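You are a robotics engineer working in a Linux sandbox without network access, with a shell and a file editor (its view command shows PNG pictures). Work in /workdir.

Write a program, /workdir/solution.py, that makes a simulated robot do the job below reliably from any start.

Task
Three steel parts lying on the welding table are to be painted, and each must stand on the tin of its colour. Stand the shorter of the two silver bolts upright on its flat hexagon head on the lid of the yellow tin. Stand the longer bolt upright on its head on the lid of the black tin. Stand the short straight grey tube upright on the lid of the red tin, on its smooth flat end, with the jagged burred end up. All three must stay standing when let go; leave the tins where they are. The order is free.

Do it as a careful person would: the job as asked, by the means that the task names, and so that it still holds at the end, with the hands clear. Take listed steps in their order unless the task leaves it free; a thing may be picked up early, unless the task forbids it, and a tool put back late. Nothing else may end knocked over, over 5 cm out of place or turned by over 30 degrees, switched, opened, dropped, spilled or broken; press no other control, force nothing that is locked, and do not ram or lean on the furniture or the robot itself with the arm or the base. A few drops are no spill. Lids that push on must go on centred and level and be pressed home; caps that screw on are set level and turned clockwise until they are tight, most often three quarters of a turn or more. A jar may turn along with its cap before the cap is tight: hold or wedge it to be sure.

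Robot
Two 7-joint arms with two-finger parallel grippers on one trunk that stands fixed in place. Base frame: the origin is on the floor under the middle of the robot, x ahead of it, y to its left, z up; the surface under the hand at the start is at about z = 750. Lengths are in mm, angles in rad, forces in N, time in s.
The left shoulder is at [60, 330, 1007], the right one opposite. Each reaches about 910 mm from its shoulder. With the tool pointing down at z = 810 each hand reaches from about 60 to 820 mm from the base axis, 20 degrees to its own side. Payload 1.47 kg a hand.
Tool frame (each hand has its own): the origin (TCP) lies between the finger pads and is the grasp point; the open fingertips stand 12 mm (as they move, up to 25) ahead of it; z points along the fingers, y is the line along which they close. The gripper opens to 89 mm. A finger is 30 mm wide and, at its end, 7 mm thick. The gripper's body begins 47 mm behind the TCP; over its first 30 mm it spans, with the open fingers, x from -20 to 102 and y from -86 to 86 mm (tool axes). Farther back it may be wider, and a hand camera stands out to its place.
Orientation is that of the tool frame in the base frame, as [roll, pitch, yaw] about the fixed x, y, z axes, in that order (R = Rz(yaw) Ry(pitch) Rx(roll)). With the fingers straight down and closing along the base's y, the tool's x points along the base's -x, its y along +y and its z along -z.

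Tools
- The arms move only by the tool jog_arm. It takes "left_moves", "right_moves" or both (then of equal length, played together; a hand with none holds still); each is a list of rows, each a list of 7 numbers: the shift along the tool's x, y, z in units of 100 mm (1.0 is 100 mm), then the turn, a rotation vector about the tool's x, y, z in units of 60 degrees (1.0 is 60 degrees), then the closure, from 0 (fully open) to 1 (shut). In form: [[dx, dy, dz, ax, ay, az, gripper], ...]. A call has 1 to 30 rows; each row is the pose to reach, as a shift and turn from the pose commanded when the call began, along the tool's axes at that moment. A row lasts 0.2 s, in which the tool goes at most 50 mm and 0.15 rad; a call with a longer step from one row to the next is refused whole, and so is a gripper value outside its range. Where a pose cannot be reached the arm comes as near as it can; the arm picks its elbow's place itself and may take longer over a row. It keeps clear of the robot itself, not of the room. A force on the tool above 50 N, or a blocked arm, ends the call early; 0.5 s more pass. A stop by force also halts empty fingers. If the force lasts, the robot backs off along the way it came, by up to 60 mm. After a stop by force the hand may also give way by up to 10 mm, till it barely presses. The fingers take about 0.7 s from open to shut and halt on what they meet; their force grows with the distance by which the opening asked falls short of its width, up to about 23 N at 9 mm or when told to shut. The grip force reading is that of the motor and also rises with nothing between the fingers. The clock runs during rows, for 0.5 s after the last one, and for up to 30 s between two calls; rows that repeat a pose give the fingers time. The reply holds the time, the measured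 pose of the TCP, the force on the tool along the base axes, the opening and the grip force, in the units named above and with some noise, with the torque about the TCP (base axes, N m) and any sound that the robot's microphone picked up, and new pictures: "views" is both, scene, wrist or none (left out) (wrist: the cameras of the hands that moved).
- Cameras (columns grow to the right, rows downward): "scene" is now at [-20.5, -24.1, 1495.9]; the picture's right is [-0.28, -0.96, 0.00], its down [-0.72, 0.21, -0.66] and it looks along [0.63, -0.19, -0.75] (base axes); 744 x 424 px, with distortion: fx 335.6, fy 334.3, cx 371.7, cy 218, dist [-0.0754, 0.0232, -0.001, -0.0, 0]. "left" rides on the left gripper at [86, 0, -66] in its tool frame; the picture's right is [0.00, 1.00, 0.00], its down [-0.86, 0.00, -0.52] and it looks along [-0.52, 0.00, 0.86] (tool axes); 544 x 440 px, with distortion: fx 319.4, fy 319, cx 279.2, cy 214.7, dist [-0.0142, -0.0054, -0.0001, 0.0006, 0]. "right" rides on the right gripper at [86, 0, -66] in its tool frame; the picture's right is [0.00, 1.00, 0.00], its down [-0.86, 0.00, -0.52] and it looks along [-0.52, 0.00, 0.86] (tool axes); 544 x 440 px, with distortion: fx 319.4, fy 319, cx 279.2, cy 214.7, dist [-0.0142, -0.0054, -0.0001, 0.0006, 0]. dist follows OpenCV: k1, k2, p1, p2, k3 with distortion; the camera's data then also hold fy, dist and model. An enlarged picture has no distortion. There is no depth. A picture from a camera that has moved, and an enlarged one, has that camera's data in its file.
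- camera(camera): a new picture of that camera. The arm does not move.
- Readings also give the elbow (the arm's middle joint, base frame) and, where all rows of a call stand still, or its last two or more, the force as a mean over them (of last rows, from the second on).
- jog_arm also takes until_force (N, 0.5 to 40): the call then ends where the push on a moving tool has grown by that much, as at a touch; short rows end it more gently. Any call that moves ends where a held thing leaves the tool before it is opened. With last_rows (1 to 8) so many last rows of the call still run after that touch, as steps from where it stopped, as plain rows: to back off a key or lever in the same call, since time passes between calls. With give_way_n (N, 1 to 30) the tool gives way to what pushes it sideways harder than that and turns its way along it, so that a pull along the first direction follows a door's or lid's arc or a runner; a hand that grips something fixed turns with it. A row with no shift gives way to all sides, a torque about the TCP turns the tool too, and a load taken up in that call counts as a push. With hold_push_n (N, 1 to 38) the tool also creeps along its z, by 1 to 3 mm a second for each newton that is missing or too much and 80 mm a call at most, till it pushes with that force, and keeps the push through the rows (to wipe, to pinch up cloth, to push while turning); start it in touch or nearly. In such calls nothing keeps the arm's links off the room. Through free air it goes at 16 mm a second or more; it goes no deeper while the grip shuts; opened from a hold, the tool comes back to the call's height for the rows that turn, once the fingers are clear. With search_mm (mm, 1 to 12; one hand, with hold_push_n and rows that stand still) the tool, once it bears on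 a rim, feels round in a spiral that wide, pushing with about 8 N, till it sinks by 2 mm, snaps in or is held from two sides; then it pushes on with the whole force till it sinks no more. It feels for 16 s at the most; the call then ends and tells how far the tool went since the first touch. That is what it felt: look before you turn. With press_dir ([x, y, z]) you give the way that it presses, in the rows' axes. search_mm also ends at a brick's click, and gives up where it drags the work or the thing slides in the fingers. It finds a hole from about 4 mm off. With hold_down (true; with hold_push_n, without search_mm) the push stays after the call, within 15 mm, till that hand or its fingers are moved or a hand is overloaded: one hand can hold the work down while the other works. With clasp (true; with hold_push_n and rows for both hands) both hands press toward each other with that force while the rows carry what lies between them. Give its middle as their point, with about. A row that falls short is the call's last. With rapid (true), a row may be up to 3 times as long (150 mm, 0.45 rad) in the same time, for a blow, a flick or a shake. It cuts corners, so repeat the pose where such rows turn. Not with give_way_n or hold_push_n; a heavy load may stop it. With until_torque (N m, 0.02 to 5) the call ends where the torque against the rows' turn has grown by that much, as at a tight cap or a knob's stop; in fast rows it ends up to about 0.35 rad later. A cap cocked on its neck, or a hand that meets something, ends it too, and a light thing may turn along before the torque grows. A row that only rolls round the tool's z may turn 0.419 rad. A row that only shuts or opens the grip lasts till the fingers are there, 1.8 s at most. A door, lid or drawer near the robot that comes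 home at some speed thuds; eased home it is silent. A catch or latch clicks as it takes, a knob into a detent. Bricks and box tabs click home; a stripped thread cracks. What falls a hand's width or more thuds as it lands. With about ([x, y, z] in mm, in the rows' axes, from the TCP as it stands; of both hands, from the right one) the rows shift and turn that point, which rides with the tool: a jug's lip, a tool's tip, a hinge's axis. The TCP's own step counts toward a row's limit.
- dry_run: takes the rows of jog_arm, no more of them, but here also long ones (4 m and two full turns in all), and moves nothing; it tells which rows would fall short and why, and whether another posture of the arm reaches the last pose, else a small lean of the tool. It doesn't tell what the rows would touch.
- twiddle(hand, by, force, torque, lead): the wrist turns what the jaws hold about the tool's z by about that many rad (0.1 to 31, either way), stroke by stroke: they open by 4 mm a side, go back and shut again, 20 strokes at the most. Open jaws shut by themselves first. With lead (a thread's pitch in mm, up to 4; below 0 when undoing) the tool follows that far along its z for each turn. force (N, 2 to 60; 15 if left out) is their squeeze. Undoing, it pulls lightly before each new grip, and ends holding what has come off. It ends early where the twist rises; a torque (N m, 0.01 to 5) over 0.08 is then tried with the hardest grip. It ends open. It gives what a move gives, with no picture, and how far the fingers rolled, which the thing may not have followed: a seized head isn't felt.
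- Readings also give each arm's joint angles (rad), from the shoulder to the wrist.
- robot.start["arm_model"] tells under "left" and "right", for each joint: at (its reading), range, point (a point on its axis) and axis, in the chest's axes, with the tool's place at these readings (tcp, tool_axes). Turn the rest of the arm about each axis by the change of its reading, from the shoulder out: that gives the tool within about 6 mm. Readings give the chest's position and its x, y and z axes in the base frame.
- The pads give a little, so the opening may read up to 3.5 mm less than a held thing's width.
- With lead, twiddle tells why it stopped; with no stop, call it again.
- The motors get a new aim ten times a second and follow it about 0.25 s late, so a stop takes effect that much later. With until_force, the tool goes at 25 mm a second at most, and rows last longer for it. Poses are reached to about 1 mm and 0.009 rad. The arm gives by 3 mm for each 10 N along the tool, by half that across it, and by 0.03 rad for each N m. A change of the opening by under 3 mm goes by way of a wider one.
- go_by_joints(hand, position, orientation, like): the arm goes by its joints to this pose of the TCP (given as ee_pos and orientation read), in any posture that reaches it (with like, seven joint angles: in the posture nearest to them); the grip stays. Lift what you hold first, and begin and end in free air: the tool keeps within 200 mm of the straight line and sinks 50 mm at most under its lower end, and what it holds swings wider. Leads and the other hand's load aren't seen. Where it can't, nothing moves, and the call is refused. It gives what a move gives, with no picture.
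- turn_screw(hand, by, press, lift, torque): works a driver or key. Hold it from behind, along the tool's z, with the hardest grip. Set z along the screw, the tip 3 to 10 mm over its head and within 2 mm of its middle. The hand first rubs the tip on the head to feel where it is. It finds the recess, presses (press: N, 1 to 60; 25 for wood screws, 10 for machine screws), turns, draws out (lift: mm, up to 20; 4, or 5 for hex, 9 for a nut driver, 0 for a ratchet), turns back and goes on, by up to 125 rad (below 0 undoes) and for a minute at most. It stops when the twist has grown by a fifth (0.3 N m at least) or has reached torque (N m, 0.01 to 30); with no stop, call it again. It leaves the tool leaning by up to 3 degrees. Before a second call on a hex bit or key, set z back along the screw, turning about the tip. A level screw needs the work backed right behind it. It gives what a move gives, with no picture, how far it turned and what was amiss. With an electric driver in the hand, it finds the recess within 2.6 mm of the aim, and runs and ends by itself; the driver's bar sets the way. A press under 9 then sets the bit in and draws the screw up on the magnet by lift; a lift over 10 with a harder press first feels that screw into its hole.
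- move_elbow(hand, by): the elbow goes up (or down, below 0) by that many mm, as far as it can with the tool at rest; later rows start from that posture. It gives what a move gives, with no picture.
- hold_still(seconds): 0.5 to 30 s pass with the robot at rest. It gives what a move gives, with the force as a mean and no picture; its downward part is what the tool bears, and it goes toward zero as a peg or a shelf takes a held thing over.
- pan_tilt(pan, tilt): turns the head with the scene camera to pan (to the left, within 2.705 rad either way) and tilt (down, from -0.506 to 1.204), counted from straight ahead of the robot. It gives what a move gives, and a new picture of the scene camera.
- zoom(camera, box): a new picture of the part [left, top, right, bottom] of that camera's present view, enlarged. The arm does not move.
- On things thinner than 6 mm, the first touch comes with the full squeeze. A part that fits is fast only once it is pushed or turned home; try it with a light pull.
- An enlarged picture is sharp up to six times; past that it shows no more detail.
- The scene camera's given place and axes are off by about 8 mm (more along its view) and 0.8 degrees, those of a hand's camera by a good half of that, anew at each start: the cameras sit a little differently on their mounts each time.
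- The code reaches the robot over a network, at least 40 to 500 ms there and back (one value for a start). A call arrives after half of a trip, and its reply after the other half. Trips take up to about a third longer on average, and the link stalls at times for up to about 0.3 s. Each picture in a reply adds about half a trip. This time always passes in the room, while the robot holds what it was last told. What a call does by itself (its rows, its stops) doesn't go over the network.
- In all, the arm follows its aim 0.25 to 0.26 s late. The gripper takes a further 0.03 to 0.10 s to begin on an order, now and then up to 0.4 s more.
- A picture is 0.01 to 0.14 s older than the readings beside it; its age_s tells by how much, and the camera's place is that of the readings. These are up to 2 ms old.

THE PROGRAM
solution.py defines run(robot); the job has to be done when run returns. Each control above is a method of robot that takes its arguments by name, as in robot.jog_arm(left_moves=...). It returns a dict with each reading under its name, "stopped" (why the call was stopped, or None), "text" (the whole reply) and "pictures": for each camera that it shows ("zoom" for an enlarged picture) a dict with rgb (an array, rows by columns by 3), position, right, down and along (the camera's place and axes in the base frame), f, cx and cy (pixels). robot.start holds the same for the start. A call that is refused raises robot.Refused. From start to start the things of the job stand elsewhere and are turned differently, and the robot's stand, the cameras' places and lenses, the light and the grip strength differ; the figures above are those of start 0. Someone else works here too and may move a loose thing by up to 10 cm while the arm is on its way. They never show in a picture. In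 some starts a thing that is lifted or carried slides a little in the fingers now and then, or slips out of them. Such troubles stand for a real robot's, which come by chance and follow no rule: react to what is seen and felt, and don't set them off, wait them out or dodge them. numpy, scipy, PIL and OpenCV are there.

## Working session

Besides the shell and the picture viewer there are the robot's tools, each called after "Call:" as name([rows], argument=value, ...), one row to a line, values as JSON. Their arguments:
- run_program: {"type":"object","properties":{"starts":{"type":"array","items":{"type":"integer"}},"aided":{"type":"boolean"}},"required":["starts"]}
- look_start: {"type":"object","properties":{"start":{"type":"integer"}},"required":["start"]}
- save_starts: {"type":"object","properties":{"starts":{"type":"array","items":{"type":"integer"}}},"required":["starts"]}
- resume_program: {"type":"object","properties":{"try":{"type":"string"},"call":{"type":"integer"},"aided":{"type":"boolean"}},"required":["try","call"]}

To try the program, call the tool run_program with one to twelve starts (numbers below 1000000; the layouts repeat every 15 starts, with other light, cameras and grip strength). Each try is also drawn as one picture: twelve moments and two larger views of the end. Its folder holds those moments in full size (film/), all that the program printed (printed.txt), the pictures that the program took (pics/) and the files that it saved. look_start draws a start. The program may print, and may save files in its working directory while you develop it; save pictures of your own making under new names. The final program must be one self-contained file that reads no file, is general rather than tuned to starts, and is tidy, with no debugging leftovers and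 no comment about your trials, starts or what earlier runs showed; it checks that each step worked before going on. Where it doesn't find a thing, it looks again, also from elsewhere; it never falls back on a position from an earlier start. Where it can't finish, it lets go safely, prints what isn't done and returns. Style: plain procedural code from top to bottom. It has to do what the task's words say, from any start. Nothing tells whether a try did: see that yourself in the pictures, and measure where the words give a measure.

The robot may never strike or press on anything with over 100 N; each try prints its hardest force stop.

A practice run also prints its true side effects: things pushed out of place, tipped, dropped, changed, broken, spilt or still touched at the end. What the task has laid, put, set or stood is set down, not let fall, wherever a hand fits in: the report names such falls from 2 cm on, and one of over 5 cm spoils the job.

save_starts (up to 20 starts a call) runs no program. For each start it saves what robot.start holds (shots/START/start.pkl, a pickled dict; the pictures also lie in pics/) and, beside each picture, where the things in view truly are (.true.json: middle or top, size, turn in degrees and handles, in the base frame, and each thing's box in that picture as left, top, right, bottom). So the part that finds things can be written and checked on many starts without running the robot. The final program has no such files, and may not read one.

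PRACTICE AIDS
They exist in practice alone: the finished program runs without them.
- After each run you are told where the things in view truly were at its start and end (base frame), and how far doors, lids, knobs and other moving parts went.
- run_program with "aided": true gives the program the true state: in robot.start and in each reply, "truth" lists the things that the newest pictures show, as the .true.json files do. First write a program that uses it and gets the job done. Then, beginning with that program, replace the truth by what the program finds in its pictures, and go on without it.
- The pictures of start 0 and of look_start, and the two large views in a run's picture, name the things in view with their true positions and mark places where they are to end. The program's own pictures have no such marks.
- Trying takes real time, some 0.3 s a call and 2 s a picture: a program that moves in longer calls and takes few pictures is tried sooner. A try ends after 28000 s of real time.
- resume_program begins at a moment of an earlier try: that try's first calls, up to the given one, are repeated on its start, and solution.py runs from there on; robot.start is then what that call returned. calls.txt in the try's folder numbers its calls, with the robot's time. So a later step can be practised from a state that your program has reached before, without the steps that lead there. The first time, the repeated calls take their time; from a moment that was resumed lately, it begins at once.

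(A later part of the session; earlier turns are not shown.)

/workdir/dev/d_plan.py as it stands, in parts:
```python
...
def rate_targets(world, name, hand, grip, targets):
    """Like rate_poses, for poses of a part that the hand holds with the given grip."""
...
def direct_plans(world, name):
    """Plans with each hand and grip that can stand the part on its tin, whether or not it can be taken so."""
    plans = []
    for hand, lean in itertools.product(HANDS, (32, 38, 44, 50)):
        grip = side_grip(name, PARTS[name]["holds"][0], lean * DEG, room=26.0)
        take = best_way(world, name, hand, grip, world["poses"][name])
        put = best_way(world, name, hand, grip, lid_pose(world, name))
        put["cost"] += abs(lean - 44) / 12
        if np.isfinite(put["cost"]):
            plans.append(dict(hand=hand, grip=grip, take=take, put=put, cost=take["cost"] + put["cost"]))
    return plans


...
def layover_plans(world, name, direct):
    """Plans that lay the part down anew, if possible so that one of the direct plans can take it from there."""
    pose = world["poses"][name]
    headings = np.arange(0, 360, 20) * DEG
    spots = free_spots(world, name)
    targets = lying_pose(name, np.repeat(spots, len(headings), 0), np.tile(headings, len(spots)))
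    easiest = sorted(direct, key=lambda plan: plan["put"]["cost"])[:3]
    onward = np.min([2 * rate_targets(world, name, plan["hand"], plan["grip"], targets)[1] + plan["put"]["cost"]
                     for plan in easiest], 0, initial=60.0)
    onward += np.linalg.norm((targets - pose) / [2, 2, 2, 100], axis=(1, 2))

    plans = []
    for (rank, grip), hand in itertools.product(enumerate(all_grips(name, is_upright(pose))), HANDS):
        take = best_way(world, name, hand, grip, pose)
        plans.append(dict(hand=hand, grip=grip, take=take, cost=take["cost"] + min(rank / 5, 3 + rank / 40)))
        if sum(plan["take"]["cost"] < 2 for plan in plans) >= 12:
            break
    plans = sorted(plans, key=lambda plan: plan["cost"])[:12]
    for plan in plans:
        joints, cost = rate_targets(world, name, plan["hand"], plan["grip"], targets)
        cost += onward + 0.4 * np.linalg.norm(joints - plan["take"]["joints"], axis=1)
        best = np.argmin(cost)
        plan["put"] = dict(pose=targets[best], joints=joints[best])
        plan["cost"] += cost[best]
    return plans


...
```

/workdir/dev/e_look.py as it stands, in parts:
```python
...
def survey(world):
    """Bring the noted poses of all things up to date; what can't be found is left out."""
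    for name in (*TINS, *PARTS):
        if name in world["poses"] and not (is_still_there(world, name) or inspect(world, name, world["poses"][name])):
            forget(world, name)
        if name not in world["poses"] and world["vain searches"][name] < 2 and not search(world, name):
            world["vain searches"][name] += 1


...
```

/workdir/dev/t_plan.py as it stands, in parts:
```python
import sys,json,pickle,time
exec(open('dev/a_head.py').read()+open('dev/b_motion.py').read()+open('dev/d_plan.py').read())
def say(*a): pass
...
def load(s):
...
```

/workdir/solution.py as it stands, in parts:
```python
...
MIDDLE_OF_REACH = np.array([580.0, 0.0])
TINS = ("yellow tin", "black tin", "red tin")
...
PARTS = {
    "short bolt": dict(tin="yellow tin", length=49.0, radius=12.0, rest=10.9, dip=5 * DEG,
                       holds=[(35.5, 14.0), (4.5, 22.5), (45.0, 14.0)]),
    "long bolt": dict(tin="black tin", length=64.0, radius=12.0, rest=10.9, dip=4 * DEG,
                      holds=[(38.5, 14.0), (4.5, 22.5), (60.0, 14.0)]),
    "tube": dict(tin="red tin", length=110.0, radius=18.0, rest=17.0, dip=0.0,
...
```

```bash
cd /workdir; grep -A11 '== DRAG' runs/012_start59/log.txt | cut -c1-200; grep -E '==|LOST' runs/012_start59/log.txt
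```

```text
 624.0 == DRAG long bolt left [813 165] -102 [-25.  -43.3  -0. ] -7.433982172203118
 624.0 route 61 [ 966. 1070.]
 633.8    . r swing 0.01 [379.6, -430.2, 1069.7] miss 1.2 0.008 gap 88.7 0.2 F [0.9, -0.1, 0.2] q [-0.3  -0.49 -0.01  2.21  0.    1.42 -0.31]  
 635.1    . l fingers [380.5, 428.7, 1069.5]  gap 0.3 22.1 F [0.1, -0.8, 0.9] q [-0.29 -0.49 -0.    2.21 -0.    1.42  0.4 ]  
 635.1 route 61 [1070.  910.]
 638.1    . l swing 0.01 [799.2, 137.0, 911.1] miss 1.4 0.004 gap 0.3 22.7 F [-0.5, -0.3, 0.2] q [ 0.36  0.76 -0.    1.36 -1.12  0.64  0.02]  
 644.0    . l jog 23 [798.9, 135.1, 800.2] miss 1.2 0.004 gap 0.3 22.4 F [0.6, 0.5, 0.2] q [ 0.4   0.96 -0.09  1.31 -1.24  0.54  0.23]  
 649.3    . l jog 24 [799.2, 134.6, 784.4] miss 3.0 0.002 gap 0.3 22.5 F [0.4, -0.7, 1.1] q [ 0.41  0.99 -0.1   1.3  -1.25  0.53  0.26] stopped in row 24 (left hand): the force on the tool changed by 
 653.2    . l jog 17 [776.2, 94.2, 783.7] miss 3.6 0.008 gap 0.3 22.7 F [0.6, 0.9, 5.6] q [ 0.49  0.98 -0.1   1.32 -1.25  0.59  0.31]  
 655.0    . l jog 5 [775.0, 92.5, 845.4] miss 3.9 0.009 gap 0.3 23.2 F [0.0, -0.1, -0.3] q [ 0.47  0.85 -0.06  1.38 -1.18  0.63  0.19]  
 655.0 route 34 [ 865. 1070.]
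 655.9    . l jog 1 [773.9, 92.1, 865.7] miss 1.2 0.002 gap 0.3 22.3 F [-0.4, -0.4, 0.4] q [ 0.47  0.81 -0.04  1.38 -1.16  0.65  0.16]  
 624.0 == DRAG long bolt left [813 165] -102 [-25.  -43.3  -0. ] -7.433982172203118
 671.1 == PLAN long bolt left lay lean 0 w14 cost 32.8 [798 124] -102 -> [753 105] -120
 710.0 == PLAN long bolt left lay lean 35 w14 cost 25.3 [753 105] -120 -> [753 105] -160
 751.9 == PLAN long bolt left STAND lean 38 w14 cost 5.4 [753 105] -160 -> [833 -36] up lid
 791.8 == PLAN tube left lay lean 0 w34 cost 10.5 [761 -27] 97 -> [701 -27] 100
 834.6 == PLAN tube left STAND lean 44 w34 cost 0.1 [701 -27] 100 -> [731 206] up lid
```

Call:
resume_program(try="009_start49", call=398, aided=true)

```text
start 49: the program ran to its end; ended at 1795 s after 674 calls; force stops 0; side effects: bolt was dropped, not set down; bolt was dropped, not set down; picture: runs/013_start49/film.png
truly, at the start (base frame, mm): 40 mm hex bolt middle [604.0, -140.0, 759.0], turned -90.0 degrees; yellow enamel tin middle [898.0, -158.0, 800.0], turned -23.0 degrees; 55 mm hex bolt middle [612.0, 0.0, 759.0], turned -90.0 degrees; black enamel tin middle [803.0, 201.0, 800.0], turned -174.0 degrees; tube stub middle [515.0, 180.0, 767.0], turned -90.0 degrees; primer tin middle [672.0, 160.0, 800.0], turned 132.0 degrees
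truly, at the end (base frame, mm): 40 mm hex bolt middle [896.0, -157.0, 874.0], turned -104.0 degrees; yellow enamel tin middle [898.0, -158.0, 800.0], turned -23.0 degrees; 55 mm hex bolt middle [805.0, 66.0, 759.0], turned -164.0 degrees; black enamel tin middle [803.0, 201.0, 800.0], turned -174.0 degrees; tube stub middle [670.0, 158.0, 905.0], turned 136.0 degrees; primer tin middle [672.0, 160.0, 800.0], turned 132.0 degrees
truly, parts that move: locking pliers lever turns from 0 (shut) to 30 (open) degrees: 0 at the start, 0 to 0 on the way, 0 at the end; locking pliers lever turns from 0 (shut) to 30 (open) degrees: 0 at the start, 0 to 0 on the way, 0 at the end; locking pliers lever turns from 0 (shut) to 30 (open) degrees: 0 at the start, 0 to 0 on the way, 0 at the end; locking pliers lever turns from 0 (shut) to 30 (open) degrees: 0 at the start, 0 to 0 on the way, 0 at the end; tube tote handle turns from 0 (shut) to 95 (open) degrees: 0 at the start, 0 to 0 on the way, 0 at the end
Not done: the long bolt was not seen standing on the black tin.
clock 1791 real 2290 {'PLAN': 26, 'LOST': 1, 'FAILED': 1, 'REFUSED': 0}
```

```bash
cd /workdir; awk '$1>745 && $1<792' runs/012_start59/log.txt | cut -c1-210; echo; grep -E '==|LOST|FAILED|THUD' runs/013_start49/log.txt | cut -c1-200
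```

```text
 745.8    . l jog 24 [737.6, 105.4, 783.6] miss 9.4 0.002 gap 13.9 28.0 F [-0.1, 0.7, -0.1] q [ 0.4   0.81 -0.13  1.6  -1.3   0.17  2.  ] stopped in row 16 (left hand): the force on the tool changed by as much 
 745.8 bears True dz 1.0
 747.3    . l fingers [737.5, 105.5, 783.3]  gap 24.2 0.1 F [1.0, 0.7, 0.6] q [ 0.4   0.81 -0.13  1.6  -1.3   0.17  2.  ]  
 748.9    . l jog 5 [736.0, 105.8, 848.0] miss 1.6 0.003 gap 24.2 0.0 F [0.2, -0.5, -0.7] q [ 0.33  0.67 -0.02  1.67 -1.14  0.25  1.78]  
 748.9 route 28 [ 888. 1070.]
 749.9    . l jog 2 [736.7, 105.3, 888.5] miss 1.0 0.001 gap 24.2 0.0 F [0.0, -0.6, -0.3] q [ 0.28  0.59  0.04  1.69 -1.04  0.31  1.65]  
 751.9    . l swing 0.00 [380.0, 429.6, 1070.6] miss 0.9 0.007 gap 24.2 0.1 F [1.1, 0.4, 0.7] q [-0.3  -0.49  0.    2.21  0.    1.42  1.1 ]  
 751.9 #29 is_still_there scene yellow tin 0.78 [ 692 -143] up; 0.12 [ 673 -121] up  TRUE [ 692 -141  800] yaw -174 tilt 0
 751.9 #30 is_still_there scene black tin 0.79 [834 -39] up  TRUE [832 -39 800] yaw -104 tilt 0
 751.9 #31 is_still_there scene red tin 0.80 [729 209] up; 0.06 [704 167] up  TRUE [731 206 800] yaw 38 tilt 0
 751.9 #32 is_still_there scene short bolt 0.63 [ 689 -143] up lid; 0.39 [ 702 -145] 159 lid  TRUE [ 690 -141  874] yaw -109 tilt 0
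 751.9 #33 is_still_there scene long bolt 0.61 [752 107] -163; 0.46 [729 103] up  TRUE [753 104 759] yaw 101 tilt 94
 751.9 #34 is_still_there scene tube 0.68 [756 -27] 93; 0.65 [750 -27] 94  TRUE [759 -29 767] yaw -173 tilt 90
 751.9 == PLAN long bolt left STAND lean 38 w14 cost 5.4 [753 105] -160 -> [833 -36] up lid
 756.1    . l fingers [379.6, 428.7, 1070.6]  gap 39.9 0.1 F [-0.1, 0.0, -0.5] q [-0.3  -0.49  0.    2.21 -0.    1.42  1.1 ]  
 756.1 route 47 [1071.  910.]
 758.1    . l swing 0.01 [740.6, 99.5, 910.1] miss 1.0 0.006 gap 39.9 0.0 F [-0.5, -0.3, 0.0] q [ 0.41  0.62  0.01  1.54 -0.93  0.63  1.44]  
 761.7    . l jog 15 [740.5, 100.9, 839.5] miss 0.9 0.002 gap 39.9 0.0 F [0.3, 0.1, -0.2] q [ 0.45  0.73 -0.06  1.56 -1.03  0.51  1.6 ]  
 761.7 #35 refit18 left long bolt 0.60 [754 104] -162; 0.28 [741  98] -167  TRUE [753 104 759] yaw 101 tilt 94
 763.4    . l jog 4 [740.6, 100.9, 823.2] miss 1.2 0.004 gap 39.9 0.0 F [0.8, 0.2, -0.7] q [ 0.45  0.76 -0.08  1.56 -1.07  0.46  1.62]  
 766.1    . l jog 9 [740.3, 98.8, 782.6] miss 1.1 0.007 gap 39.9 0.0 F [-0.8, -0.2, 0.8] q [ 0.48  0.84 -0.12  1.53 -1.11  0.42  1.7 ]  
 768.7    . l jog 18 [739.9, 99.4, 777.9] miss 9.3 0.001 gap 39.9 0.3 F [-0.5, 0.8, 0.7] q [ 0.48  0.85 -0.13  1.52 -1.12  0.42  1.72] stopped in row 10 (left hand): the force on the tool changed by as much as 
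 769.5    . l jog 1 [740.9, 99.4, 780.0] miss 0.6 0.004 gap 39.9 0.1 F [-0.3, 0.6, 0.0] q [ 0.48  0.85 -0.12  1.53 -1.12  0.41  1.7 ]  
 769.5 #36 refit8 left long bolt 0.62 [754 104] -162; 0.35 [747 103] -160  TRUE [753 104 759] yaw 101 tilt 94
 771.5    . l fingers [740.7, 99.8, 779.8]  gap 14.2 27.9 F [-0.5, -0.2, -0.2] q [ 0.48  0.85 -0.13  1.53 -1.12  0.41  1.7 ]  
 771.5 route 27 [920. 935.]
 773.3    . l jog 6 [740.5, 100.8, 919.2] miss 1.2 0.003 gap 14.2 27.5 F [0.7, -0.3, -0.8] q [ 0.41  0.59 -0.    1.57 -0.91  0.59  1.4 ]  
 778.1    . l jog 21 [819.3, -24.2, 935.3] miss 2.8 0.004 gap 14.2 27.7 F [0.2, -0.9, -1.4] q [0.18 0.97 0.4  1.14 0.25 0.24 2.42]  
 778.1 #37 refit16 left black tin 0.54 [830 -37] up; 0.16 [ 863 -100] up  TRUE [832 -39 800] yaw -104 tilt 0
 780.6    . l jog 8 [813.6, -22.3, 906.6] miss 1.0 0.006 gap 14.2 27.9 F [0.3, -1.1, -0.6] q [0.16 1.   0.43 1.18 0.26 0.19 2.38]  
 785.2    . l jog 24 [814.0, -21.5, 893.9] miss 6.4 0.003 gap 14.2 27.9 F [-0.3, -0.5, 0.5] q [0.16 1.02 0.44 1.18 0.27 0.17 2.36] stopped in row 20 (left hand): the force on the tool changed by as much as was 
 785.2 bears True dz -0.7
 785.2 wall (array([0.88, 0.83]), 24)
 785.2 held long bolt [ 0.9 -0.9  0.8] tilt 0
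 787.2    . l fingers [813.8, -21.5, 893.5]  gap 40.4 0.0 F [-0.4, -0.2, 0.1] q [0.16 1.02 0.44 1.18 0.27 0.17 2.36]  
 788.8    . l jog 5 [776.8, 13.9, 934.1] miss 0.5 0.002 gap 40.4 0.1 F [-0.1, 0.1, 0.1] q [0.   0.79 0.54 1.49 0.33 0.11 2.3 ]  
 788.8 route 26 [ 934. 1070.]
 791.8    . l swing 0.02 [381.0, 428.6, 1069.5] miss 1.2 0.005 gap 40.4 0.1 F [0.1, -0.7, -0.2] q [-0.32 -0.48  0.02  2.21  0.    1.42  1.44]  
 791.8 #38 is_still_there scene yellow tin 0.78 [ 692 -143] up; 0.12 [ 673 -121] up  TRUE [ 692 -141  800] yaw -174 tilt 0
 791.8 #39 is_still_there scene black tin 0.77 [834 -39] up; 0.08 [807 -13] up  TRUE [832 -39 800] yaw -104 tilt 0
 791.8 #40 is_still_there scene red tin 0.79 [729 209] up; 0.04 [706 172] up  TRUE [731 206 800] yaw 38 tilt 0
 791.8 #41 is_still_there scene short bolt 0.64 [ 689 -142] up lid; 0.40 [ 702 -145] 159 lid  TRUE [ 690 -141  874] yaw -109 tilt 0
 791.8 #42 is_still_there scene long bolt 0.65 [832 -36] up lid; 0.38 [845 -37] up lid  TRUE [830 -37 882] yaw -74 tilt 0
 791.8 #43 is_still_there scene tube 0.68 [756 -27] 93; 0.66 [750 -27] 94  TRUE [759 -29 767] yaw -173 tilt 90
 791.8 == PLAN tube left lay lean 0 w34 cost 10.5 [761 -27] 97 -> [701 -27] 100

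 735.5 == PLAN long bolt left lay lean 49 w14 cost 82.6 [725 190] up -> [836 -95] 160
 755.3    . l jog 24 [785.2, 182.5, 951.4] miss 144.6 1.001 gap 0.0 22.2 F [-1.0, -1.3, 0.3] q [ 0.22  0.77 -0.1   1.09  0.3   0.99  1.12] stopped in row 13 (left hand): the held thing left the tool; 
 755.3 LOST long bolt [785. 182. 951.]
 774.8 == PLAN long bolt left lay lean -36 w14 cost 67.4 [805  68] -67 -> [805  68] -59
 797.7 TAKE FAILED
 804.9 == PLAN long bolt left lay lean 0 w64 cost 71.3 [805  67] -70 -> [805  67] -80
 847.0 == PLAN long bolt left lay lean 0 w64 cost 69.3 [805  67] -80 -> [805  67] -80
 888.1 == PLAN long bolt left lay lean 0 w64 cost 69.3 [805  67] -80 -> [805  67] -80
 929.5 == PLAN long bolt left lay lean 0 w64 cost 69.3 [805  67] -80 -> [805  67] -80
 969.3 == PLAN long bolt left lay lean 0 w64 cost 69.3 [805  67] -80 -> [805  67] -80
1010.5 == PLAN long bolt left lay lean 0 w64 cost 69.3 [805  67] -80 -> [805  67] -80
1050.1 == PLAN long bolt left lay lean 0 w64 cost 69.3 [805  67] -80 -> [805  67] -80
1089.8 == PLAN long bolt left lay lean 0 w64 cost 69.3 [805  67] -80 -> [805  67] -80
1129.9 == PLAN long bolt left lay lean 0 w64 cost 69.3 [805  67] -80 -> [805  67] -80
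1170.7 == PLAN long bolt left lay lean 0 w64 cost 69.3 [805  67] -80 -> [805  67] -80
1212.2 == PLAN long bolt left lay lean 0 w64 cost 69.3 [805  67] -80 -> [805  67] -80
1253.8 == PLAN long bolt left lay lean 0 w64 cost 69.3 [805  67] -80 -> [805  67] -80
1294.3 == PLAN long bolt left lay lean 0 w64 cost 69.3 [805  67] -80 -> [805  67] -80
1334.7 == PLAN long bolt left lay lean 0 w64 cost 69.3 [805  67] -80 -> [805  67] -80
1375.7 == PLAN long bolt left lay lean 0 w64 cost 69.3 [805  67] -80 -> [805  67] -80
1416.3 == PLAN long bolt left lay lean 0 w64 cost 69.3 [805  67] -80 -> [805  67] -80
1458.2 == PLAN long bolt left lay lean 0 w64 cost 69.3 [805  67] -80 -> [805  67] -80
1498.7 == PLAN long bolt left lay lean 0 w64 cost 69.3 [805  67] -80 -> [805  67] -80
1539.4 == PLAN long bolt left lay lean 0 w64 cost 69.3 [805  67] -80 -> [805  67] -80
1581.2 == PLAN long bolt left lay lean 0 w64 cost 69.3 [805  67] -80 -> [805  67] -80
1621.6 == PLAN long bolt left lay lean 0 w64 cost 69.3 [805  67] -80 -> [805  67] -80
1664.0 == PLAN long bolt left lay lean 0 w64 cost 69.3 [805  67] -80 -> [805  67] -80
1705.5 == PLAN tube left lay lean 0 w34 cost 9.0 [727 295] -139 -> [727 295] 160
1746.1 == PLAN tube left STAND lean 44 w34 cost 0.5 [727 295] 160 -> [669 156] up lid
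```

View /workdir/runs/012_start59/film.png

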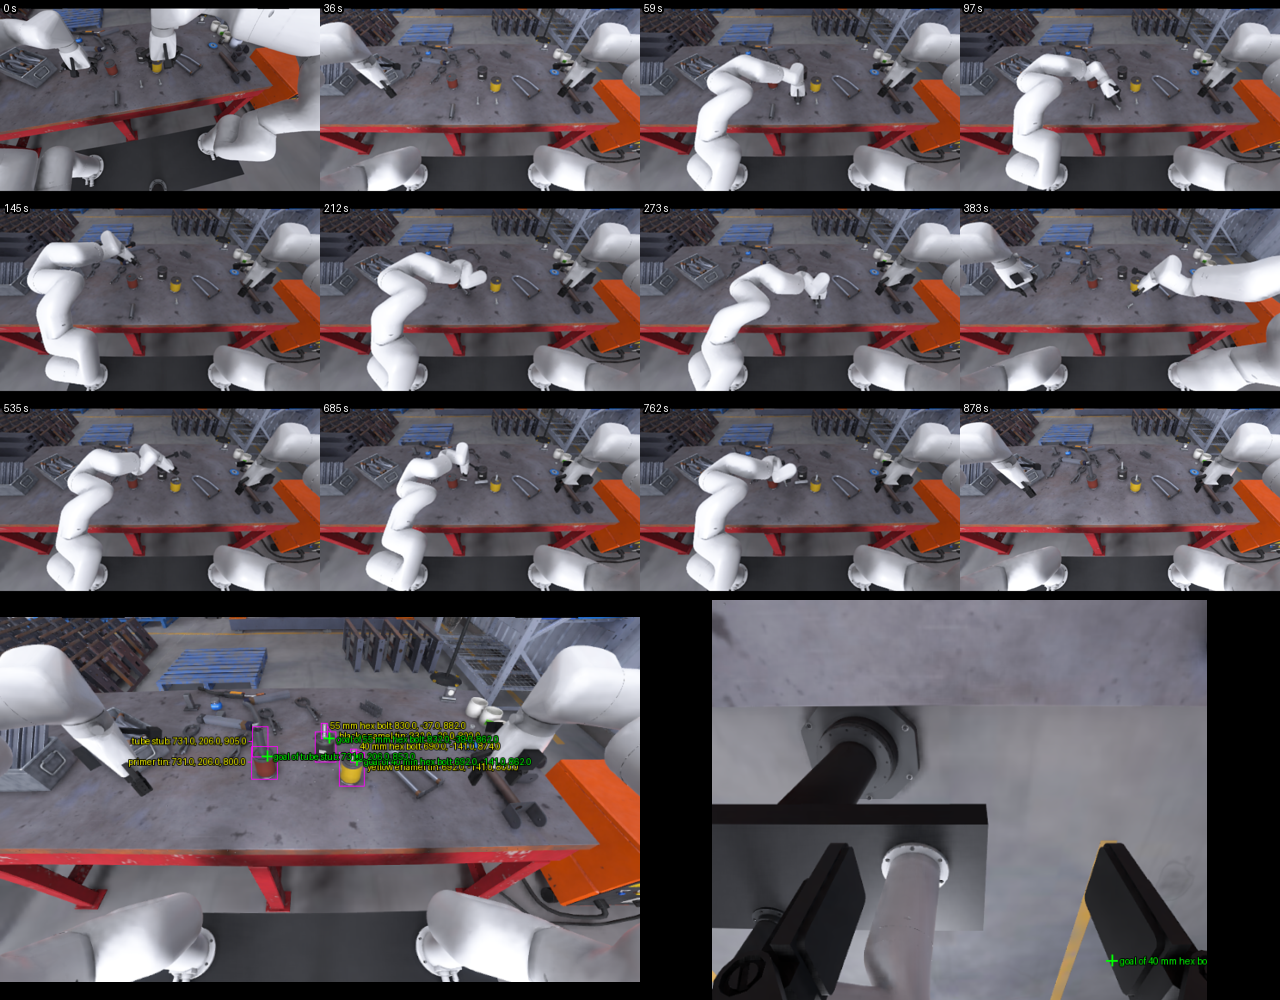

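```bash
cd /workdir; awk '$1>610 && $1<672' runs/012_start59/log.txt | grep -v 'still.* tin' | cut -c1-260; grep -n THUD runs/012_start59/log.txt | cut -c1-80; python3 - <<'E'
import pickle
R=pickle.load(open('runs/012_start59/rec.pkl','rb'))
for i,r in enumerate(R[:24]):
    t=r['truth'].get('tube'); print(i,r['tag'],r['name'],t and (t['centre'],t.get('tilt')))
E
```

```text
 613.0    . l swing 0.01 [770.4, 149.9, 959.0] miss 1.7 0.004 gap 40.0 0.0 F [-0.6, 0.8, -0.1] q [ 0.33  0.64 -0.01  1.33 -0.47  0.78  0.95]  
 613.0 #9 inspect left long bolt 0.56 [813 165] -102; 0.42 [813 165] 86  TRUE [814 165 759] yaw 163 tilt 93
 613.0 route 82 [ 959. 1070.]
 616.5    . l swing 0.01 [380.4, 428.4, 1069.9] miss 0.6 0.003 gap 40.0 0.0 F [-0.7, 1.1, 1.1] q [-0.29 -0.49 -0.    2.21 -0.    1.42  0.4 ]  
 616.5 #10 search_head scene tube 0.63 [751 -28] 93; 0.56 [749 -28] 89  TRUE [759 -29 767] yaw -173 tilt 90
 616.5 route 62 [1070.  966.]
 624.0    . r swing 0.03 [721.0, -53.6, 966.2] miss 0.3 0.006 gap 88.7 0.1 F [0.9, 0.5, -0.1] q [ 0.34  0.52  0.02  1.53  0.28  0.59 -0.52]  
 624.0 #11 inspect right tube 0.70 [761 -27] 97; 0.53 [763 -26] 105  TRUE [759 -29 767] yaw -173 tilt 90
 624.0 == DRAG long bolt left [813 165] -102 [-25.  -43.3  -0. ] -7.433982172203118
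 624.0 route 61 [ 966. 1070.]
 633.8    . r swing 0.01 [379.6, -430.2, 1069.7] miss 1.2 0.008 gap 88.7 0.2 F [0.9, -0.1, 0.2] q [-0.3  -0.49 -0.01  2.21  0.    1.42 -0.31]  
 635.1    . l fingers [380.5, 428.7, 1069.5]  gap 0.3 22.1 F [0.1, -0.8, 0.9] q [-0.29 -0.49 -0.    2.21 -0.    1.42  0.4 ]  
 635.1 route 61 [1070.  910.]
 638.1    . l swing 0.01 [799.2, 137.0, 911.1] miss 1.4 0.004 gap 0.3 22.7 F [-0.5, -0.3, 0.2] q [ 0.36  0.76 -0.    1.36 -1.12  0.64  0.02]  
 644.0    . l jog 23 [798.9, 135.1, 800.2] miss 1.2 0.004 gap 0.3 22.4 F [0.6, 0.5, 0.2] q [ 0.4   0.96 -0.09  1.31 -1.24  0.54  0.23]  
 649.3    . l jog 24 [799.2, 134.6, 784.4] miss 3.0 0.002 gap 0.3 22.5 F [0.4, -0.7, 1.1] q [ 0.41  0.99 -0.1   1.3  -1.25  0.53  0.26] stopped in row 24 (left hand): the force on the tool changed by as much as was asked; the commanded pose now l 
 653.2    . l jog 17 [776.2, 94.2, 783.7] miss 3.6 0.008 gap 0.3 22.7 F [0.6, 0.9, 5.6] q [ 0.49  0.98 -0.1   1.32 -1.25  0.59  0.31]  
 655.0    . l jog 5 [775.0, 92.5, 845.4] miss 3.9 0.009 gap 0.3 23.2 F [0.0, -0.1, -0.3] q [ 0.47  0.85 -0.06  1.38 -1.18  0.63  0.19]  
 655.0 route 34 [ 865. 1070.]
 655.9    . l jog 1 [773.9, 92.1, 865.7] miss 1.2 0.002 gap 0.3 22.3 F [-0.4, -0.4, 0.4] q [ 0.47  0.81 -0.04  1.38 -1.16  0.65  0.16]  
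 658.2    . l swing 0.01 [379.9, 429.1, 1070.9] miss 0.9 0.001 gap 0.3 22.4 F [0.1, 0.3, 0.2] q [-0.29 -0.49 -0.01  2.2  -0.    1.43  0.05]  
 658.2 #15 is_still_there scene short bolt 0.63 [ 689 -142] up lid; 0.38 [ 702 -145] 159 lid  TRUE [ 690 -141  874] yaw -109 tilt 0
 658.2 #16 search_head scene long bolt 0.51 [794 128] -98; 0.42 [799 127] -106  TRUE [798 123 759] yaw 162 tilt 93
 658.2 route 87 [1071.  958.]
 665.3    . l swing 0.01 [754.9, 128.9, 957.8] miss 1.0 0.003 gap 0.3 22.1 F [-0.6, 0.4, 0.7] q [ 0.3   0.55  0.    1.52 -0.3   0.57  0.52]  
 667.6    . l fingers [754.8, 128.1, 958.1]  gap 88.9 0.1 F [0.3, 0.4, 0.0] q [ 0.3   0.55  0.    1.52 -0.3   0.57  0.52]  
 667.6 #17 inspect left long bolt 0.63 [798 124] -102; 0.28 [797 124] 75  TRUE [798 123 759] yaw 162 tilt 93
 667.6 route 91 [ 958. 1070.]
 671.1    . l swing 0.01 [380.6, 428.0, 1070.0] miss 1.1 0.004 gap 88.9 0.0 F [0.3, -0.7, 0.4] q [-0.29 -0.48 -0.    2.2  -0.    1.43  0.41]  
 671.1 #18 is_still_there scene tube 0.68 [755 -28] 93; 0.65 [748 -28] 96  TRUE [759 -29 767] yaw -173 tilt 90
 671.1 == PLAN long bolt left lay lean 0 w14 cost 32.8 [798 124] -102 -> [753 105] -120
0 search_head yellow tin ([733.0, 207.0, 905.0], 0)
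1 inspect yellow tin ([733.0, 207.0, 905.0], 0)
2 search_head black tin ([733.0, 207.0, 905.0], 0)
3 inspect black tin ([733.0, 207.0, 905.0], 0)
4 search_head red tin ([733.0, 207.0, 905.0], 0)
5 inspect red tin ([733.0, 207.0, 905.0], 0)
6 search_head short bolt ([733.0, 207.0, 905.0], 0)
7 inspect short bolt ([733.0, 207.0, 905.0], 0)
8 search_head long bolt ([733.0, 207.0, 905.0], 0)
9 inspect long bolt ([758.0, -6.0, 794.0], 103)
10 search_head tube ([759.0, -29.0, 767.0], 90)
11 inspect tube ([759.0, -29.0, 767.0], 90)
12 is_still_there yellow tin ([759.0, -29.0, 767.0], 90)
13 is_still_there black tin ([759.0, -29.0, 767.0], 90)
14 is_still_there red tin ([759.0, -29.0, 767.0], 90)
15 is_still_there short bolt ([759.0, -29.0, 767.0], 90)
16 search_head long bolt ([759.0, -29.0, 767.0], 90)
17 inspect long bolt ([759.0, -29.0, 767.0], 90)
18 is_still_there tube ([759.0, -29.0, 767.0], 90)
19 refit18 long bolt ([759.0, -29.0, 767.0], 90)
20 refit8 long bolt ([759.0, -29.0, 767.0], 90)
21 is_still_there yellow tin ([759.0, -29.0, 767.0], 90)
22 is_still_there black tin ([759.0, -29.0, 767.0], 90)
23 is_still_there red tin ([759.0, -29.0, 767.0], 90)
```

```bash
cd /workdir; python3 - <<'E'
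p='dev/e_look.py'; s=open(p).read()
s=s.replace('''    """Bring the noted poses of all things up to date; what can't be found is left out."""
    for name in (*TINS, *PARTS):''','''    """Bring the noted poses of all things up to date, the big ones first; what can't be found is left out."""
    for name in (*TINS, *sorted(PARTS, key=lambda name: -PARTS[name]["length"])):''')
open(p,'w').write(s)
p='dev/d_plan.py'; s=open(p).read()
old=s[s.index('    onward = np.min([2 * rate_targets'):s.index('    plans = []\n    for (rank, grip)')]
new='''    onward = 50 + np.linalg.norm(targets[:, :2, 3] - MIDDLE_OF_REACH, axis=1) / 10
    for plan in sorted(direct, key=lambda plan: plan["put"]["cost"])[:3]:
        cost = rate_targets(world, name, plan["hand"], plan["grip"], targets)[1]
        onward = np.minimum(onward, 2 * cost + plan["put"]["cost"])
    change = np.linalg.norm((targets - pose) / [2, 2, 2, 100], axis=(1, 2))
    onward += np.where(change > 0.15, change, np.inf)

'''
s=s.replace(old,new).replace('''    easiest = sorted(direct, key=lambda plan: plan["put"]["cost"])[:3]
''','')
open(p,'w').write(s)
E
printf 'def run(robot):\n    robot.hold_still(seconds=1)\n' > solution.py
```

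```text
(no output)
```

Call:
resume_program(try="009_start49", call=398, aided=true)

```text
start 49: the program ran to its end; ended at 615 s after 1 calls; force stops 0; side effects: bolt was dropped, not set down; picture: runs/014_start49/film.png
truly, at the start (base frame, mm): 40 mm hex bolt middle [604.0, -140.0, 759.0], turned -90.0 degrees; yellow enamel tin middle [898.0, -158.0, 800.0], turned -23.0 degrees; 55 mm hex bolt middle [612.0, 0.0, 759.0], turned -90.0 degrees; black enamel tin middle [803.0, 201.0, 800.0], turned -174.0 degrees; tube stub middle [515.0, 180.0, 767.0], turned -90.0 degrees; primer tin middle [672.0, 160.0, 800.0], turned 132.0 degrees
truly, at the end (base frame, mm): 40 mm hex bolt middle [896.0, -157.0, 874.0], turned -104.0 degrees; yellow enamel tin middle [898.0, -158.0, 800.0], turned -23.0 degrees; black enamel tin middle [803.0, 201.0, 800.0], turned -174.0 degrees; tube stub middle [673.0, 159.0, 905.0], turned 56.0 degrees; primer tin middle [672.0, 160.0, 800.0], turned 132.0 degrees
```

```bash
cd /workdir; ls runs/013_start49 runs/009_start57; grep -E '==|LOST|INJECT|FAILED|bears' runs/009_start57/log.txt runs/009_start49/log.txt -h | cut -c1-150; awk '$1>734 && $1<850' runs/013_start49/log.txt | grep -v still | cut -c1-200; grep -n -E ' (7[3-9][0-9]|8[0-4][0-9])\.[0-9] s' runs/013_start49/calls.txt | awk 'NR%3==0' | tr '\n' ';'
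```

```text
runs/009_start57:
calls.txt
film
film.png
log.txt
pics
printed.txt
rec.pkl
solution.py

runs/013_start49:
calls.txt
film
film.png
log.txt
pics
printed.txt
rec.pkl
solution.py
  64.1 == PLAN long bolt right STAND lean 38 w14 cost 0.7 [413  48] 0 -> [782 -54] up lid
  87.4 TAKE FAILED
  93.9 == PLAN long bolt right STAND lean 44 w14 cost 0.2 [360  56] 0 -> [782 -54] up lid
 126.4 INJECT near long bolt
 128.2 LOST long bolt [692. -68. 936.]
 231.4 == PLAN long bolt right lay lean 20 w14 cost 12.4 [712 -79] up -> [473 -12] 119
 267.6 bears True dz 0.8
 274.2 == PLAN long bolt right STAND lean 44 w14 cost 0.0 [473 -12] 119 -> [782 -54] up lid
 316.0 bears True dz -0.8
 325.1 == PLAN tube left lay lean -20 w34 cost 1.5 [315 229] 179 -> [375 169] -140
 359.6 bears True dz 1.8
 365.0 == PLAN tube left STAND lean 44 w34 cost 0.1 [375 169] -140 -> [648 277] up lid
 398.2 INJECT near tube
 400.4 LOST tube [586. 263. 959.]
 416.3 == PLAN tube left STAND lean 44 w34 cost 0.0 [530 208] -145 -> [648 277] up lid
 451.8 bears True dz 0.7
 459.2 == PLAN short bolt left STAND lean 31 w14 cost 1.1 [405 -91] 1 -> [ 615 -115] up lid
 490.2 INJECT near short bolt
 492.0 LOST short bolt [550. -76. 932.]
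 515.4 == PLAN short bolt right STAND lean 49 w14 cost 3.3 [571 -65] up -> [ 615 -115] up lid
 542.8 bears True dz 0.1
  58.2 == PLAN short bolt right lay lean 0 w14 cost 1.4 [ 604 -139] 1 -> [ 604 -139] -59
  92.8 bears True dz 2.0
  98.5 == PLAN short bolt right STAND lean 44 w14 cost 0.1 [ 604 -139] -59 -> [ 898 -156] up lid
 127.0 INJECT near short bolt
 128.7 LOST short bolt [ 808. -170.  932.]
 143.2 == PLAN short bolt right STAND lean 49 w14 cost 5.0 [ 828 -172] up -> [ 898 -156] up lid
 169.8 bears True dz -0.9
 175.9 == PLAN long bolt right lay lean 0 w14 cost 2.0 [614  -1] 0 -> [554  -1] 100
 208.0 bears True dz 1.7
 213.8 == PLAN long bolt left STAND lean 44 w14 cost 0.0 [554  -1] 100 -> [801 199] up lid
 245.3 INJECT near long bolt
 246.9 LOST long bolt [716. 203. 936.]
 389.1 == PLAN tube left STAND lean 44 w34 cost 0.5 [516 180] -179 -> [672 157] up lid
 417.2 INJECT low tube
 420.1 LOST tube [669. 167. 931.]
 569.5 == PLAN tube left STAND lean 38 w34 cost 0.7 [485  60] 17 -> [672 157] up lid
 602.8 bears True dz 0.6
 735.5    . l swing 0.01 [692.2, 271.7, 966.1] miss 0.7 0.007 gap 59.9 0.1 F [-0.2, -0.9, 0.3] q [ 0.14  0.27  0.    1.88 -0.48  0.56  0.84]  
 735.5 #45 inspect left tube 0.73 [727 295] -139; 0.49 [723 298] -129  TRUE [726 294 767] yaw -49 tilt 90
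 735.5 == PLAN long bolt left lay lean 49 w14 cost 82.6 [725 190] up -> [836 -95] 160
 740.6    . l fingers [692.0, 272.7, 966.2]  gap 27.8 0.1 F [0.0, 0.9, 0.6] q [ 0.14  0.27 -0.    1.89 -0.48  0.55  0.85]  
 740.6 route 40 [966. 918.]
 742.9    . l swing 0.01 [722.8, 212.0, 918.4] miss 1.0 0.006 gap 27.8 0.0 F [0.5, -0.7, -0.5] q [-0.03  0.71  0.    1.3   0.76  1.19  1.33]  
 744.2    . l jog 3 [722.2, 210.5, 905.8] miss 2.1 0.004 gap 27.8 0.0 F [0.1, 0.3, 0.7] q [-0.03  0.73  0.    1.31  0.76  1.18  1.32]  
 748.4    . l jog 18 [723.0, 212.4, 818.4] miss 1.3 0.005 gap 27.8 0.0 F [0.8, 0.3, 0.4] q [-0.04  0.85  0.03  1.34  0.8   1.05  1.21]  
 750.1    . l fingers [722.9, 212.0, 818.1]  gap 13.2 27.8 F [0.7, 0.1, 0.5] q [-0.04  0.86  0.03  1.33  0.8   1.06  1.2 ]  
 750.1 route 25 [958. 937.]
 752.1    . l jog 6 [722.1, 211.2, 958.5] miss 1.2 0.006 gap 12.8 28.2 F [0.1, 1.4, -1.3] q [-0.04  0.68  0.    1.24  0.73  1.26  1.39]  
 755.3    . l jog 24 [785.2, 182.5, 951.4] miss 144.6 1.001 gap 0.0 22.2 F [-1.0, -1.3, 0.3] q [ 0.22  0.77 -0.1   1.09  0.3   0.99  1.12] stopped in row 13 (left hand): the held thing left the tool; 
 755.3 LOST long bolt [785. 182. 951.]
 757.4    . l fingers [785.3, 183.6, 952.2]  gap 27.8 0.1 F [0.7, 0.5, 0.2] q [ 0.22  0.77 -0.1   1.09  0.3   0.99  1.12]  
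 759.0    . l jog 5 [786.5, 185.9, 1016.7] miss 2.6 0.002 gap 27.8 0.0 F [0.3, 0.2, 0.3] q [ 0.2   0.79 -0.11  0.87  0.28  1.18  1.16]  
 759.0 route 95 [1017. 1070.]
 761.4    . l swing 0.01 [380.0, 429.3, 1070.0] miss 0.2 0.007 gap 27.8 0.1 F [0.1, 0.1, -0.1] q [-0.3  -0.49 -0.    2.21  0.    1.42  0.75]  
 761.4 #50 search_head scene long bolt 0.60 [803  67] -73; 0.39 [800  67] 93  TRUE [804  67 759] yaw -155 tilt 93
 761.4 route 95 [1070.  958.]
 769.4    . l swing 0.01 [763.3, 66.8, 957.7] miss 0.6 0.003 gap 27.8 0.0 F [-0.7, 0.0, 0.2] q [ 0.39  0.66  0.    1.33 -0.33  0.67  0.61]  
 770.9    . l fingers [763.6, 67.9, 958.0]  gap 88.9 0.1 F [0.1, 0.1, 0.6] q [ 0.39  0.66  0.    1.33 -0.33  0.67  0.61]  
 770.9 #51 inspect left long bolt 0.62 [805  68] -67; 0.45 [804  67] 104  TRUE [804  67 759] yaw -155 tilt 93
 770.9 route 95 [ 958. 1070.]
 774.8    . l swing 0.01 [379.9, 428.7, 1069.7] miss 0.5 0.003 gap 88.9 0.0 F [-0.1, 0.3, 0.1] q [-0.29 -0.49 -0.01  2.21  0.    1.42  0.4 ]  
 774.8 == PLAN long bolt left lay lean -36 w14 cost 67.4 [805  68] -67 -> [805  68] -59
 780.8    . l fingers [379.9, 428.8, 1069.7]  gap 23.7 0.0 F [-0.2, -0.1, -0.7] q [-0.29 -0.49 -0.01  2.21  0.    1.42  0.4 ]  
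 780.8 route 86 [1070.  910.]
 783.5    . l swing 0.00 [808.4, 42.5, 909.3] miss 1.3 0.003 gap 23.7 0.2 F [0.6, -0.3, 0.2] q [ 0.32  0.93 -0.01  1.02  0.45  0.69 -1.22]  
 786.9    . l jog 14 [807.4, 43.5, 843.8] miss 0.5 0.001 gap 23.7 0.0 F [0.1, 0.5, -0.5] q [ 0.3   1.01  0.03  1.07  0.48  0.57 -1.28]  
 786.9 #53 refit18 left long bolt 0.56 [804  64] -64; 0.34 [808  54] -61  TRUE [804  67 759] yaw -155 tilt 93
 789.6    . l jog 4 [808.8, 40.0, 828.6] miss 0.2 0.005 gap 23.7 0.0 F [0.1, 0.4, -0.1] q [ 0.32  1.04  0.02  1.06  0.47  0.53 -1.24]  
 792.0    . l jog 9 [807.9, 40.4, 788.3] miss 1.2 0.002 gap 23.7 0.1 F [0.5, 0.1, 0.6] q [ 0.31  1.11  0.04  1.05  0.48  0.47 -1.26]  
 794.8    . l jog 18 [807.9, 40.6, 782.5] miss 8.2 0.002 gap 23.7 0.1 F [-0.5, 0.1, 0.4] q [ 0.31  1.12  0.05  1.05  0.48  0.47 -1.27] stopped in row 11 (left hand): the force on the tool changed by a
 795.6    . l jog 1 [808.9, 40.3, 783.5] miss 0.5 0.006 gap 23.7 0.0 F [0.1, 0.1, 0.0] q [ 0.32  1.12  0.04  1.04  0.48  0.47 -1.26]  
 795.6 #54 refit8 left long bolt 0.37 [810  50] -68; 0.33 [811  47] -67  TRUE [804  67 759] yaw -155 tilt 93
 797.7    . l jog 5 [808.7, 39.7, 848.6] miss 0.6 0.002 gap 23.7 0.1 F [0.2, -0.7, 0.8] q [ 0.32  1.    0.01  1.07  0.45  0.56 -1.2 ]  
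 797.7 TAKE FAILED
 797.7 route 46 [849. 958.]
 799.4    . l swing 0.02 [773.8, 93.0, 957.6] miss 0.6 0.004 gap 23.7 0.1 F [-0.4, 0.6, 0.3] q [ 0.26  0.67  0.02  1.31  0.32  0.68 -0.63]  
 801.0    . l fingers [774.5, 93.6, 957.9]  gap 88.7 0.0 F [0.1, -0.2, -0.3] q [ 0.26  0.68  0.02  1.31  0.32  0.68 -0.63]  
 801.0 #55 inspect left long bolt 0.63 [805  67] -70; 0.44 [805  66] 104  TRUE [804  67 759] yaw -155 tilt 93
 801.0 route 93 [ 958. 1070.]
 804.9    . l swing 0.01 [379.8, 429.0, 1070.4] miss 0.4 0.004 gap 88.7 0.1 F [-0.3, 0.3, -0.5] q [-0.29 -0.49 -0.    2.21 -0.    1.42 -0.3 ]  
 804.9 == PLAN long bolt left lay lean 0 w64 cost 71.3 [805  67] -70 -> [805  67] -80
 814.6    . l fingers [379.8, 429.1, 1070.4]  gap 78.1 0.1 F [-0.4, 0.1, -1.1] q [-0.29 -0.49 -0.    2.21 -0.    1.42 -0.3 ]  
 814.6 route 64 [1070.  910.]
 817.2    . l swing 0.02 [803.3, 65.1, 910.0] miss 0.6 0.005 gap 78.1 0.2 F [0.4, -0.2, -0.9] q [ 0.46  1.   -0.01  0.86 -0.57  0.95  1.03]  
 820.8    . l jog 15 [803.6, 64.4, 837.6] miss 0.4 0.002 gap 78.1 0.0 F [-0.3, -0.3, 0.2] q [ 0.47  1.08 -0.04  0.92 -0.6   0.82  1.11]  
 820.8 #62 refit18 left long bolt 0.56 [806  68] -72; 0.48 [804  67] -64  TRUE [804  67 759] yaw -155 tilt 93
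 822.7    . l jog 4 [803.1, 63.9, 823.3] miss 1.8 0.010 gap 78.1 0.0 F [0.3, -1.1, 0.6] q [ 0.46  1.08 -0.05  0.98 -0.61  0.75  1.11]  
 825.2    . l jog 9 [803.0, 65.9, 782.1] miss 0.7 0.002 gap 78.1 0.0 F [-0.4, -1.0, -0.1] q [ 0.46  1.16 -0.07  0.94 -0.62  0.72  1.14]  
 828.4    . l jog 18 [803.6, 66.9, 774.7] miss 6.7 0.002 gap 78.1 0.2 F [0.2, 0.6, 0.9] q [ 0.46  1.18 -0.07  0.93 -0.62  0.71  1.15] stopped in row 13 (left hand): the force on the tool changed by as
 829.3    . l jog 1 [803.2, 64.0, 778.9] miss 1.6 0.002 gap 78.1 0.1 F [1.0, -0.8, 0.4] q [ 0.47  1.17 -0.07  0.93 -0.61  0.72  1.14]  
 829.3 #63 refit8 left long bolt 0.66 [806  67] -70; 0.53 [805  67] -67  TRUE [804  67 759] yaw -155 tilt 93
 831.4    . l fingers [803.2, 64.3, 779.1]  gap 64.1 27.6 F [0.0, 0.6, -0.2] q [ 0.47  1.17 -0.07  0.93 -0.61  0.72  1.14]  
 831.4 route 32 [819. 818.]
 832.5    . l jog 2 [802.2, 65.1, 819.5] miss 1.3 0.003 gap 64.1 27.1 F [-0.3, -0.4, -1.0] q [ 0.46  1.09 -0.06  0.96 -0.6   0.76  1.11]  
 833.5    . l jog 2 [803.2, 65.1, 817.3] miss 0.5 0.006 gap 64.1 27.6 F [-0.1, -0.1, -0.7] q [ 0.42  1.04 -0.02  1.06 -0.63  0.64  1.  ]  
 835.6    . l jog 7 [803.6, 64.6, 790.0] miss 0.9 0.007 gap 64.1 27.5 F [-0.1, -0.2, -0.9] q [ 0.43  1.09 -0.04  1.06 -0.64  0.59  1.04]  
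 839.8    . l jog 24 [803.4, 64.6, 779.0] miss 8.1 0.002 gap 64.1 27.1 F [-0.5, 0.6, 0.8] q [ 0.43  1.11 -0.05  1.05 -0.64  0.58  1.05] stopped in row 18 (left hand): the force on the tool changed by 
 839.8 bears True dz 1.4
 841.7    . l fingers [803.3, 64.8, 778.7]  gap 77.6 0.1 F [-0.9, 0.4, 0.5] q [ 0.43  1.11 -0.05  1.05 -0.64  0.58  1.05]  
 843.3    . l jog 5 [803.5, 65.0, 844.3] miss 0.7 0.000 gap 77.6 0.1 F [0.0, -0.2, -0.9] q [ 0.43  1.   -0.02  1.08 -0.61  0.66  0.98]  
 843.3 route 25 [ 864. 1070.]
 844.4    . l jog 1 [804.0, 64.3, 863.1] miss 1.5 0.000 gap 77.6 0.0 F [-0.3, 0.3, -1.0] q [ 0.42  0.97 -0.01  1.07 -0.59  0.69  0.96]  
 847.0    . l swing 0.01 [379.5, 429.3, 1070.0] miss 0.4 0.004 gap 77.6 0.0 F [-0.2, 0.2, -0.3] q [-0.29 -0.49 -0.    2.21 -0.    1.43  0.75]  
 847.0 == PLAN long bolt left lay lean 0 w64 cost 69.3 [805  67] -80 -> [805  67] -80
 847.0 route 61 [1070.  910.]
473:473 735.8 s zoom;476:476 744.2 s jog_arm;479:479 752.1 s jog_arm;482:482 759.0 s jog_arm;485:485 762.0 s zoom;488:488 764.1 s zoom;491:491 771.0 s camera;494:494 774.9 s zoom;497:497 786.9 s jog_arm;500:500 792.0 s jog_arm;503:503 795.8 s camera;506:506 801.0 s jog_arm;509:509 804.9 s go_by_joints;512:512 805.9 s zoom;515:515 807.9 s zoom;518:518 820.8 s jog_arm;521:521 825.2 s jog_arm;524:524 829.5 s camera;527:527 833.5 s jog_arm;530:530 841.7 s jog_arm;533:533 847.0 s go_by_joints;536:536 848.0 s zoom;539:539 849.9 s zoom;
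```

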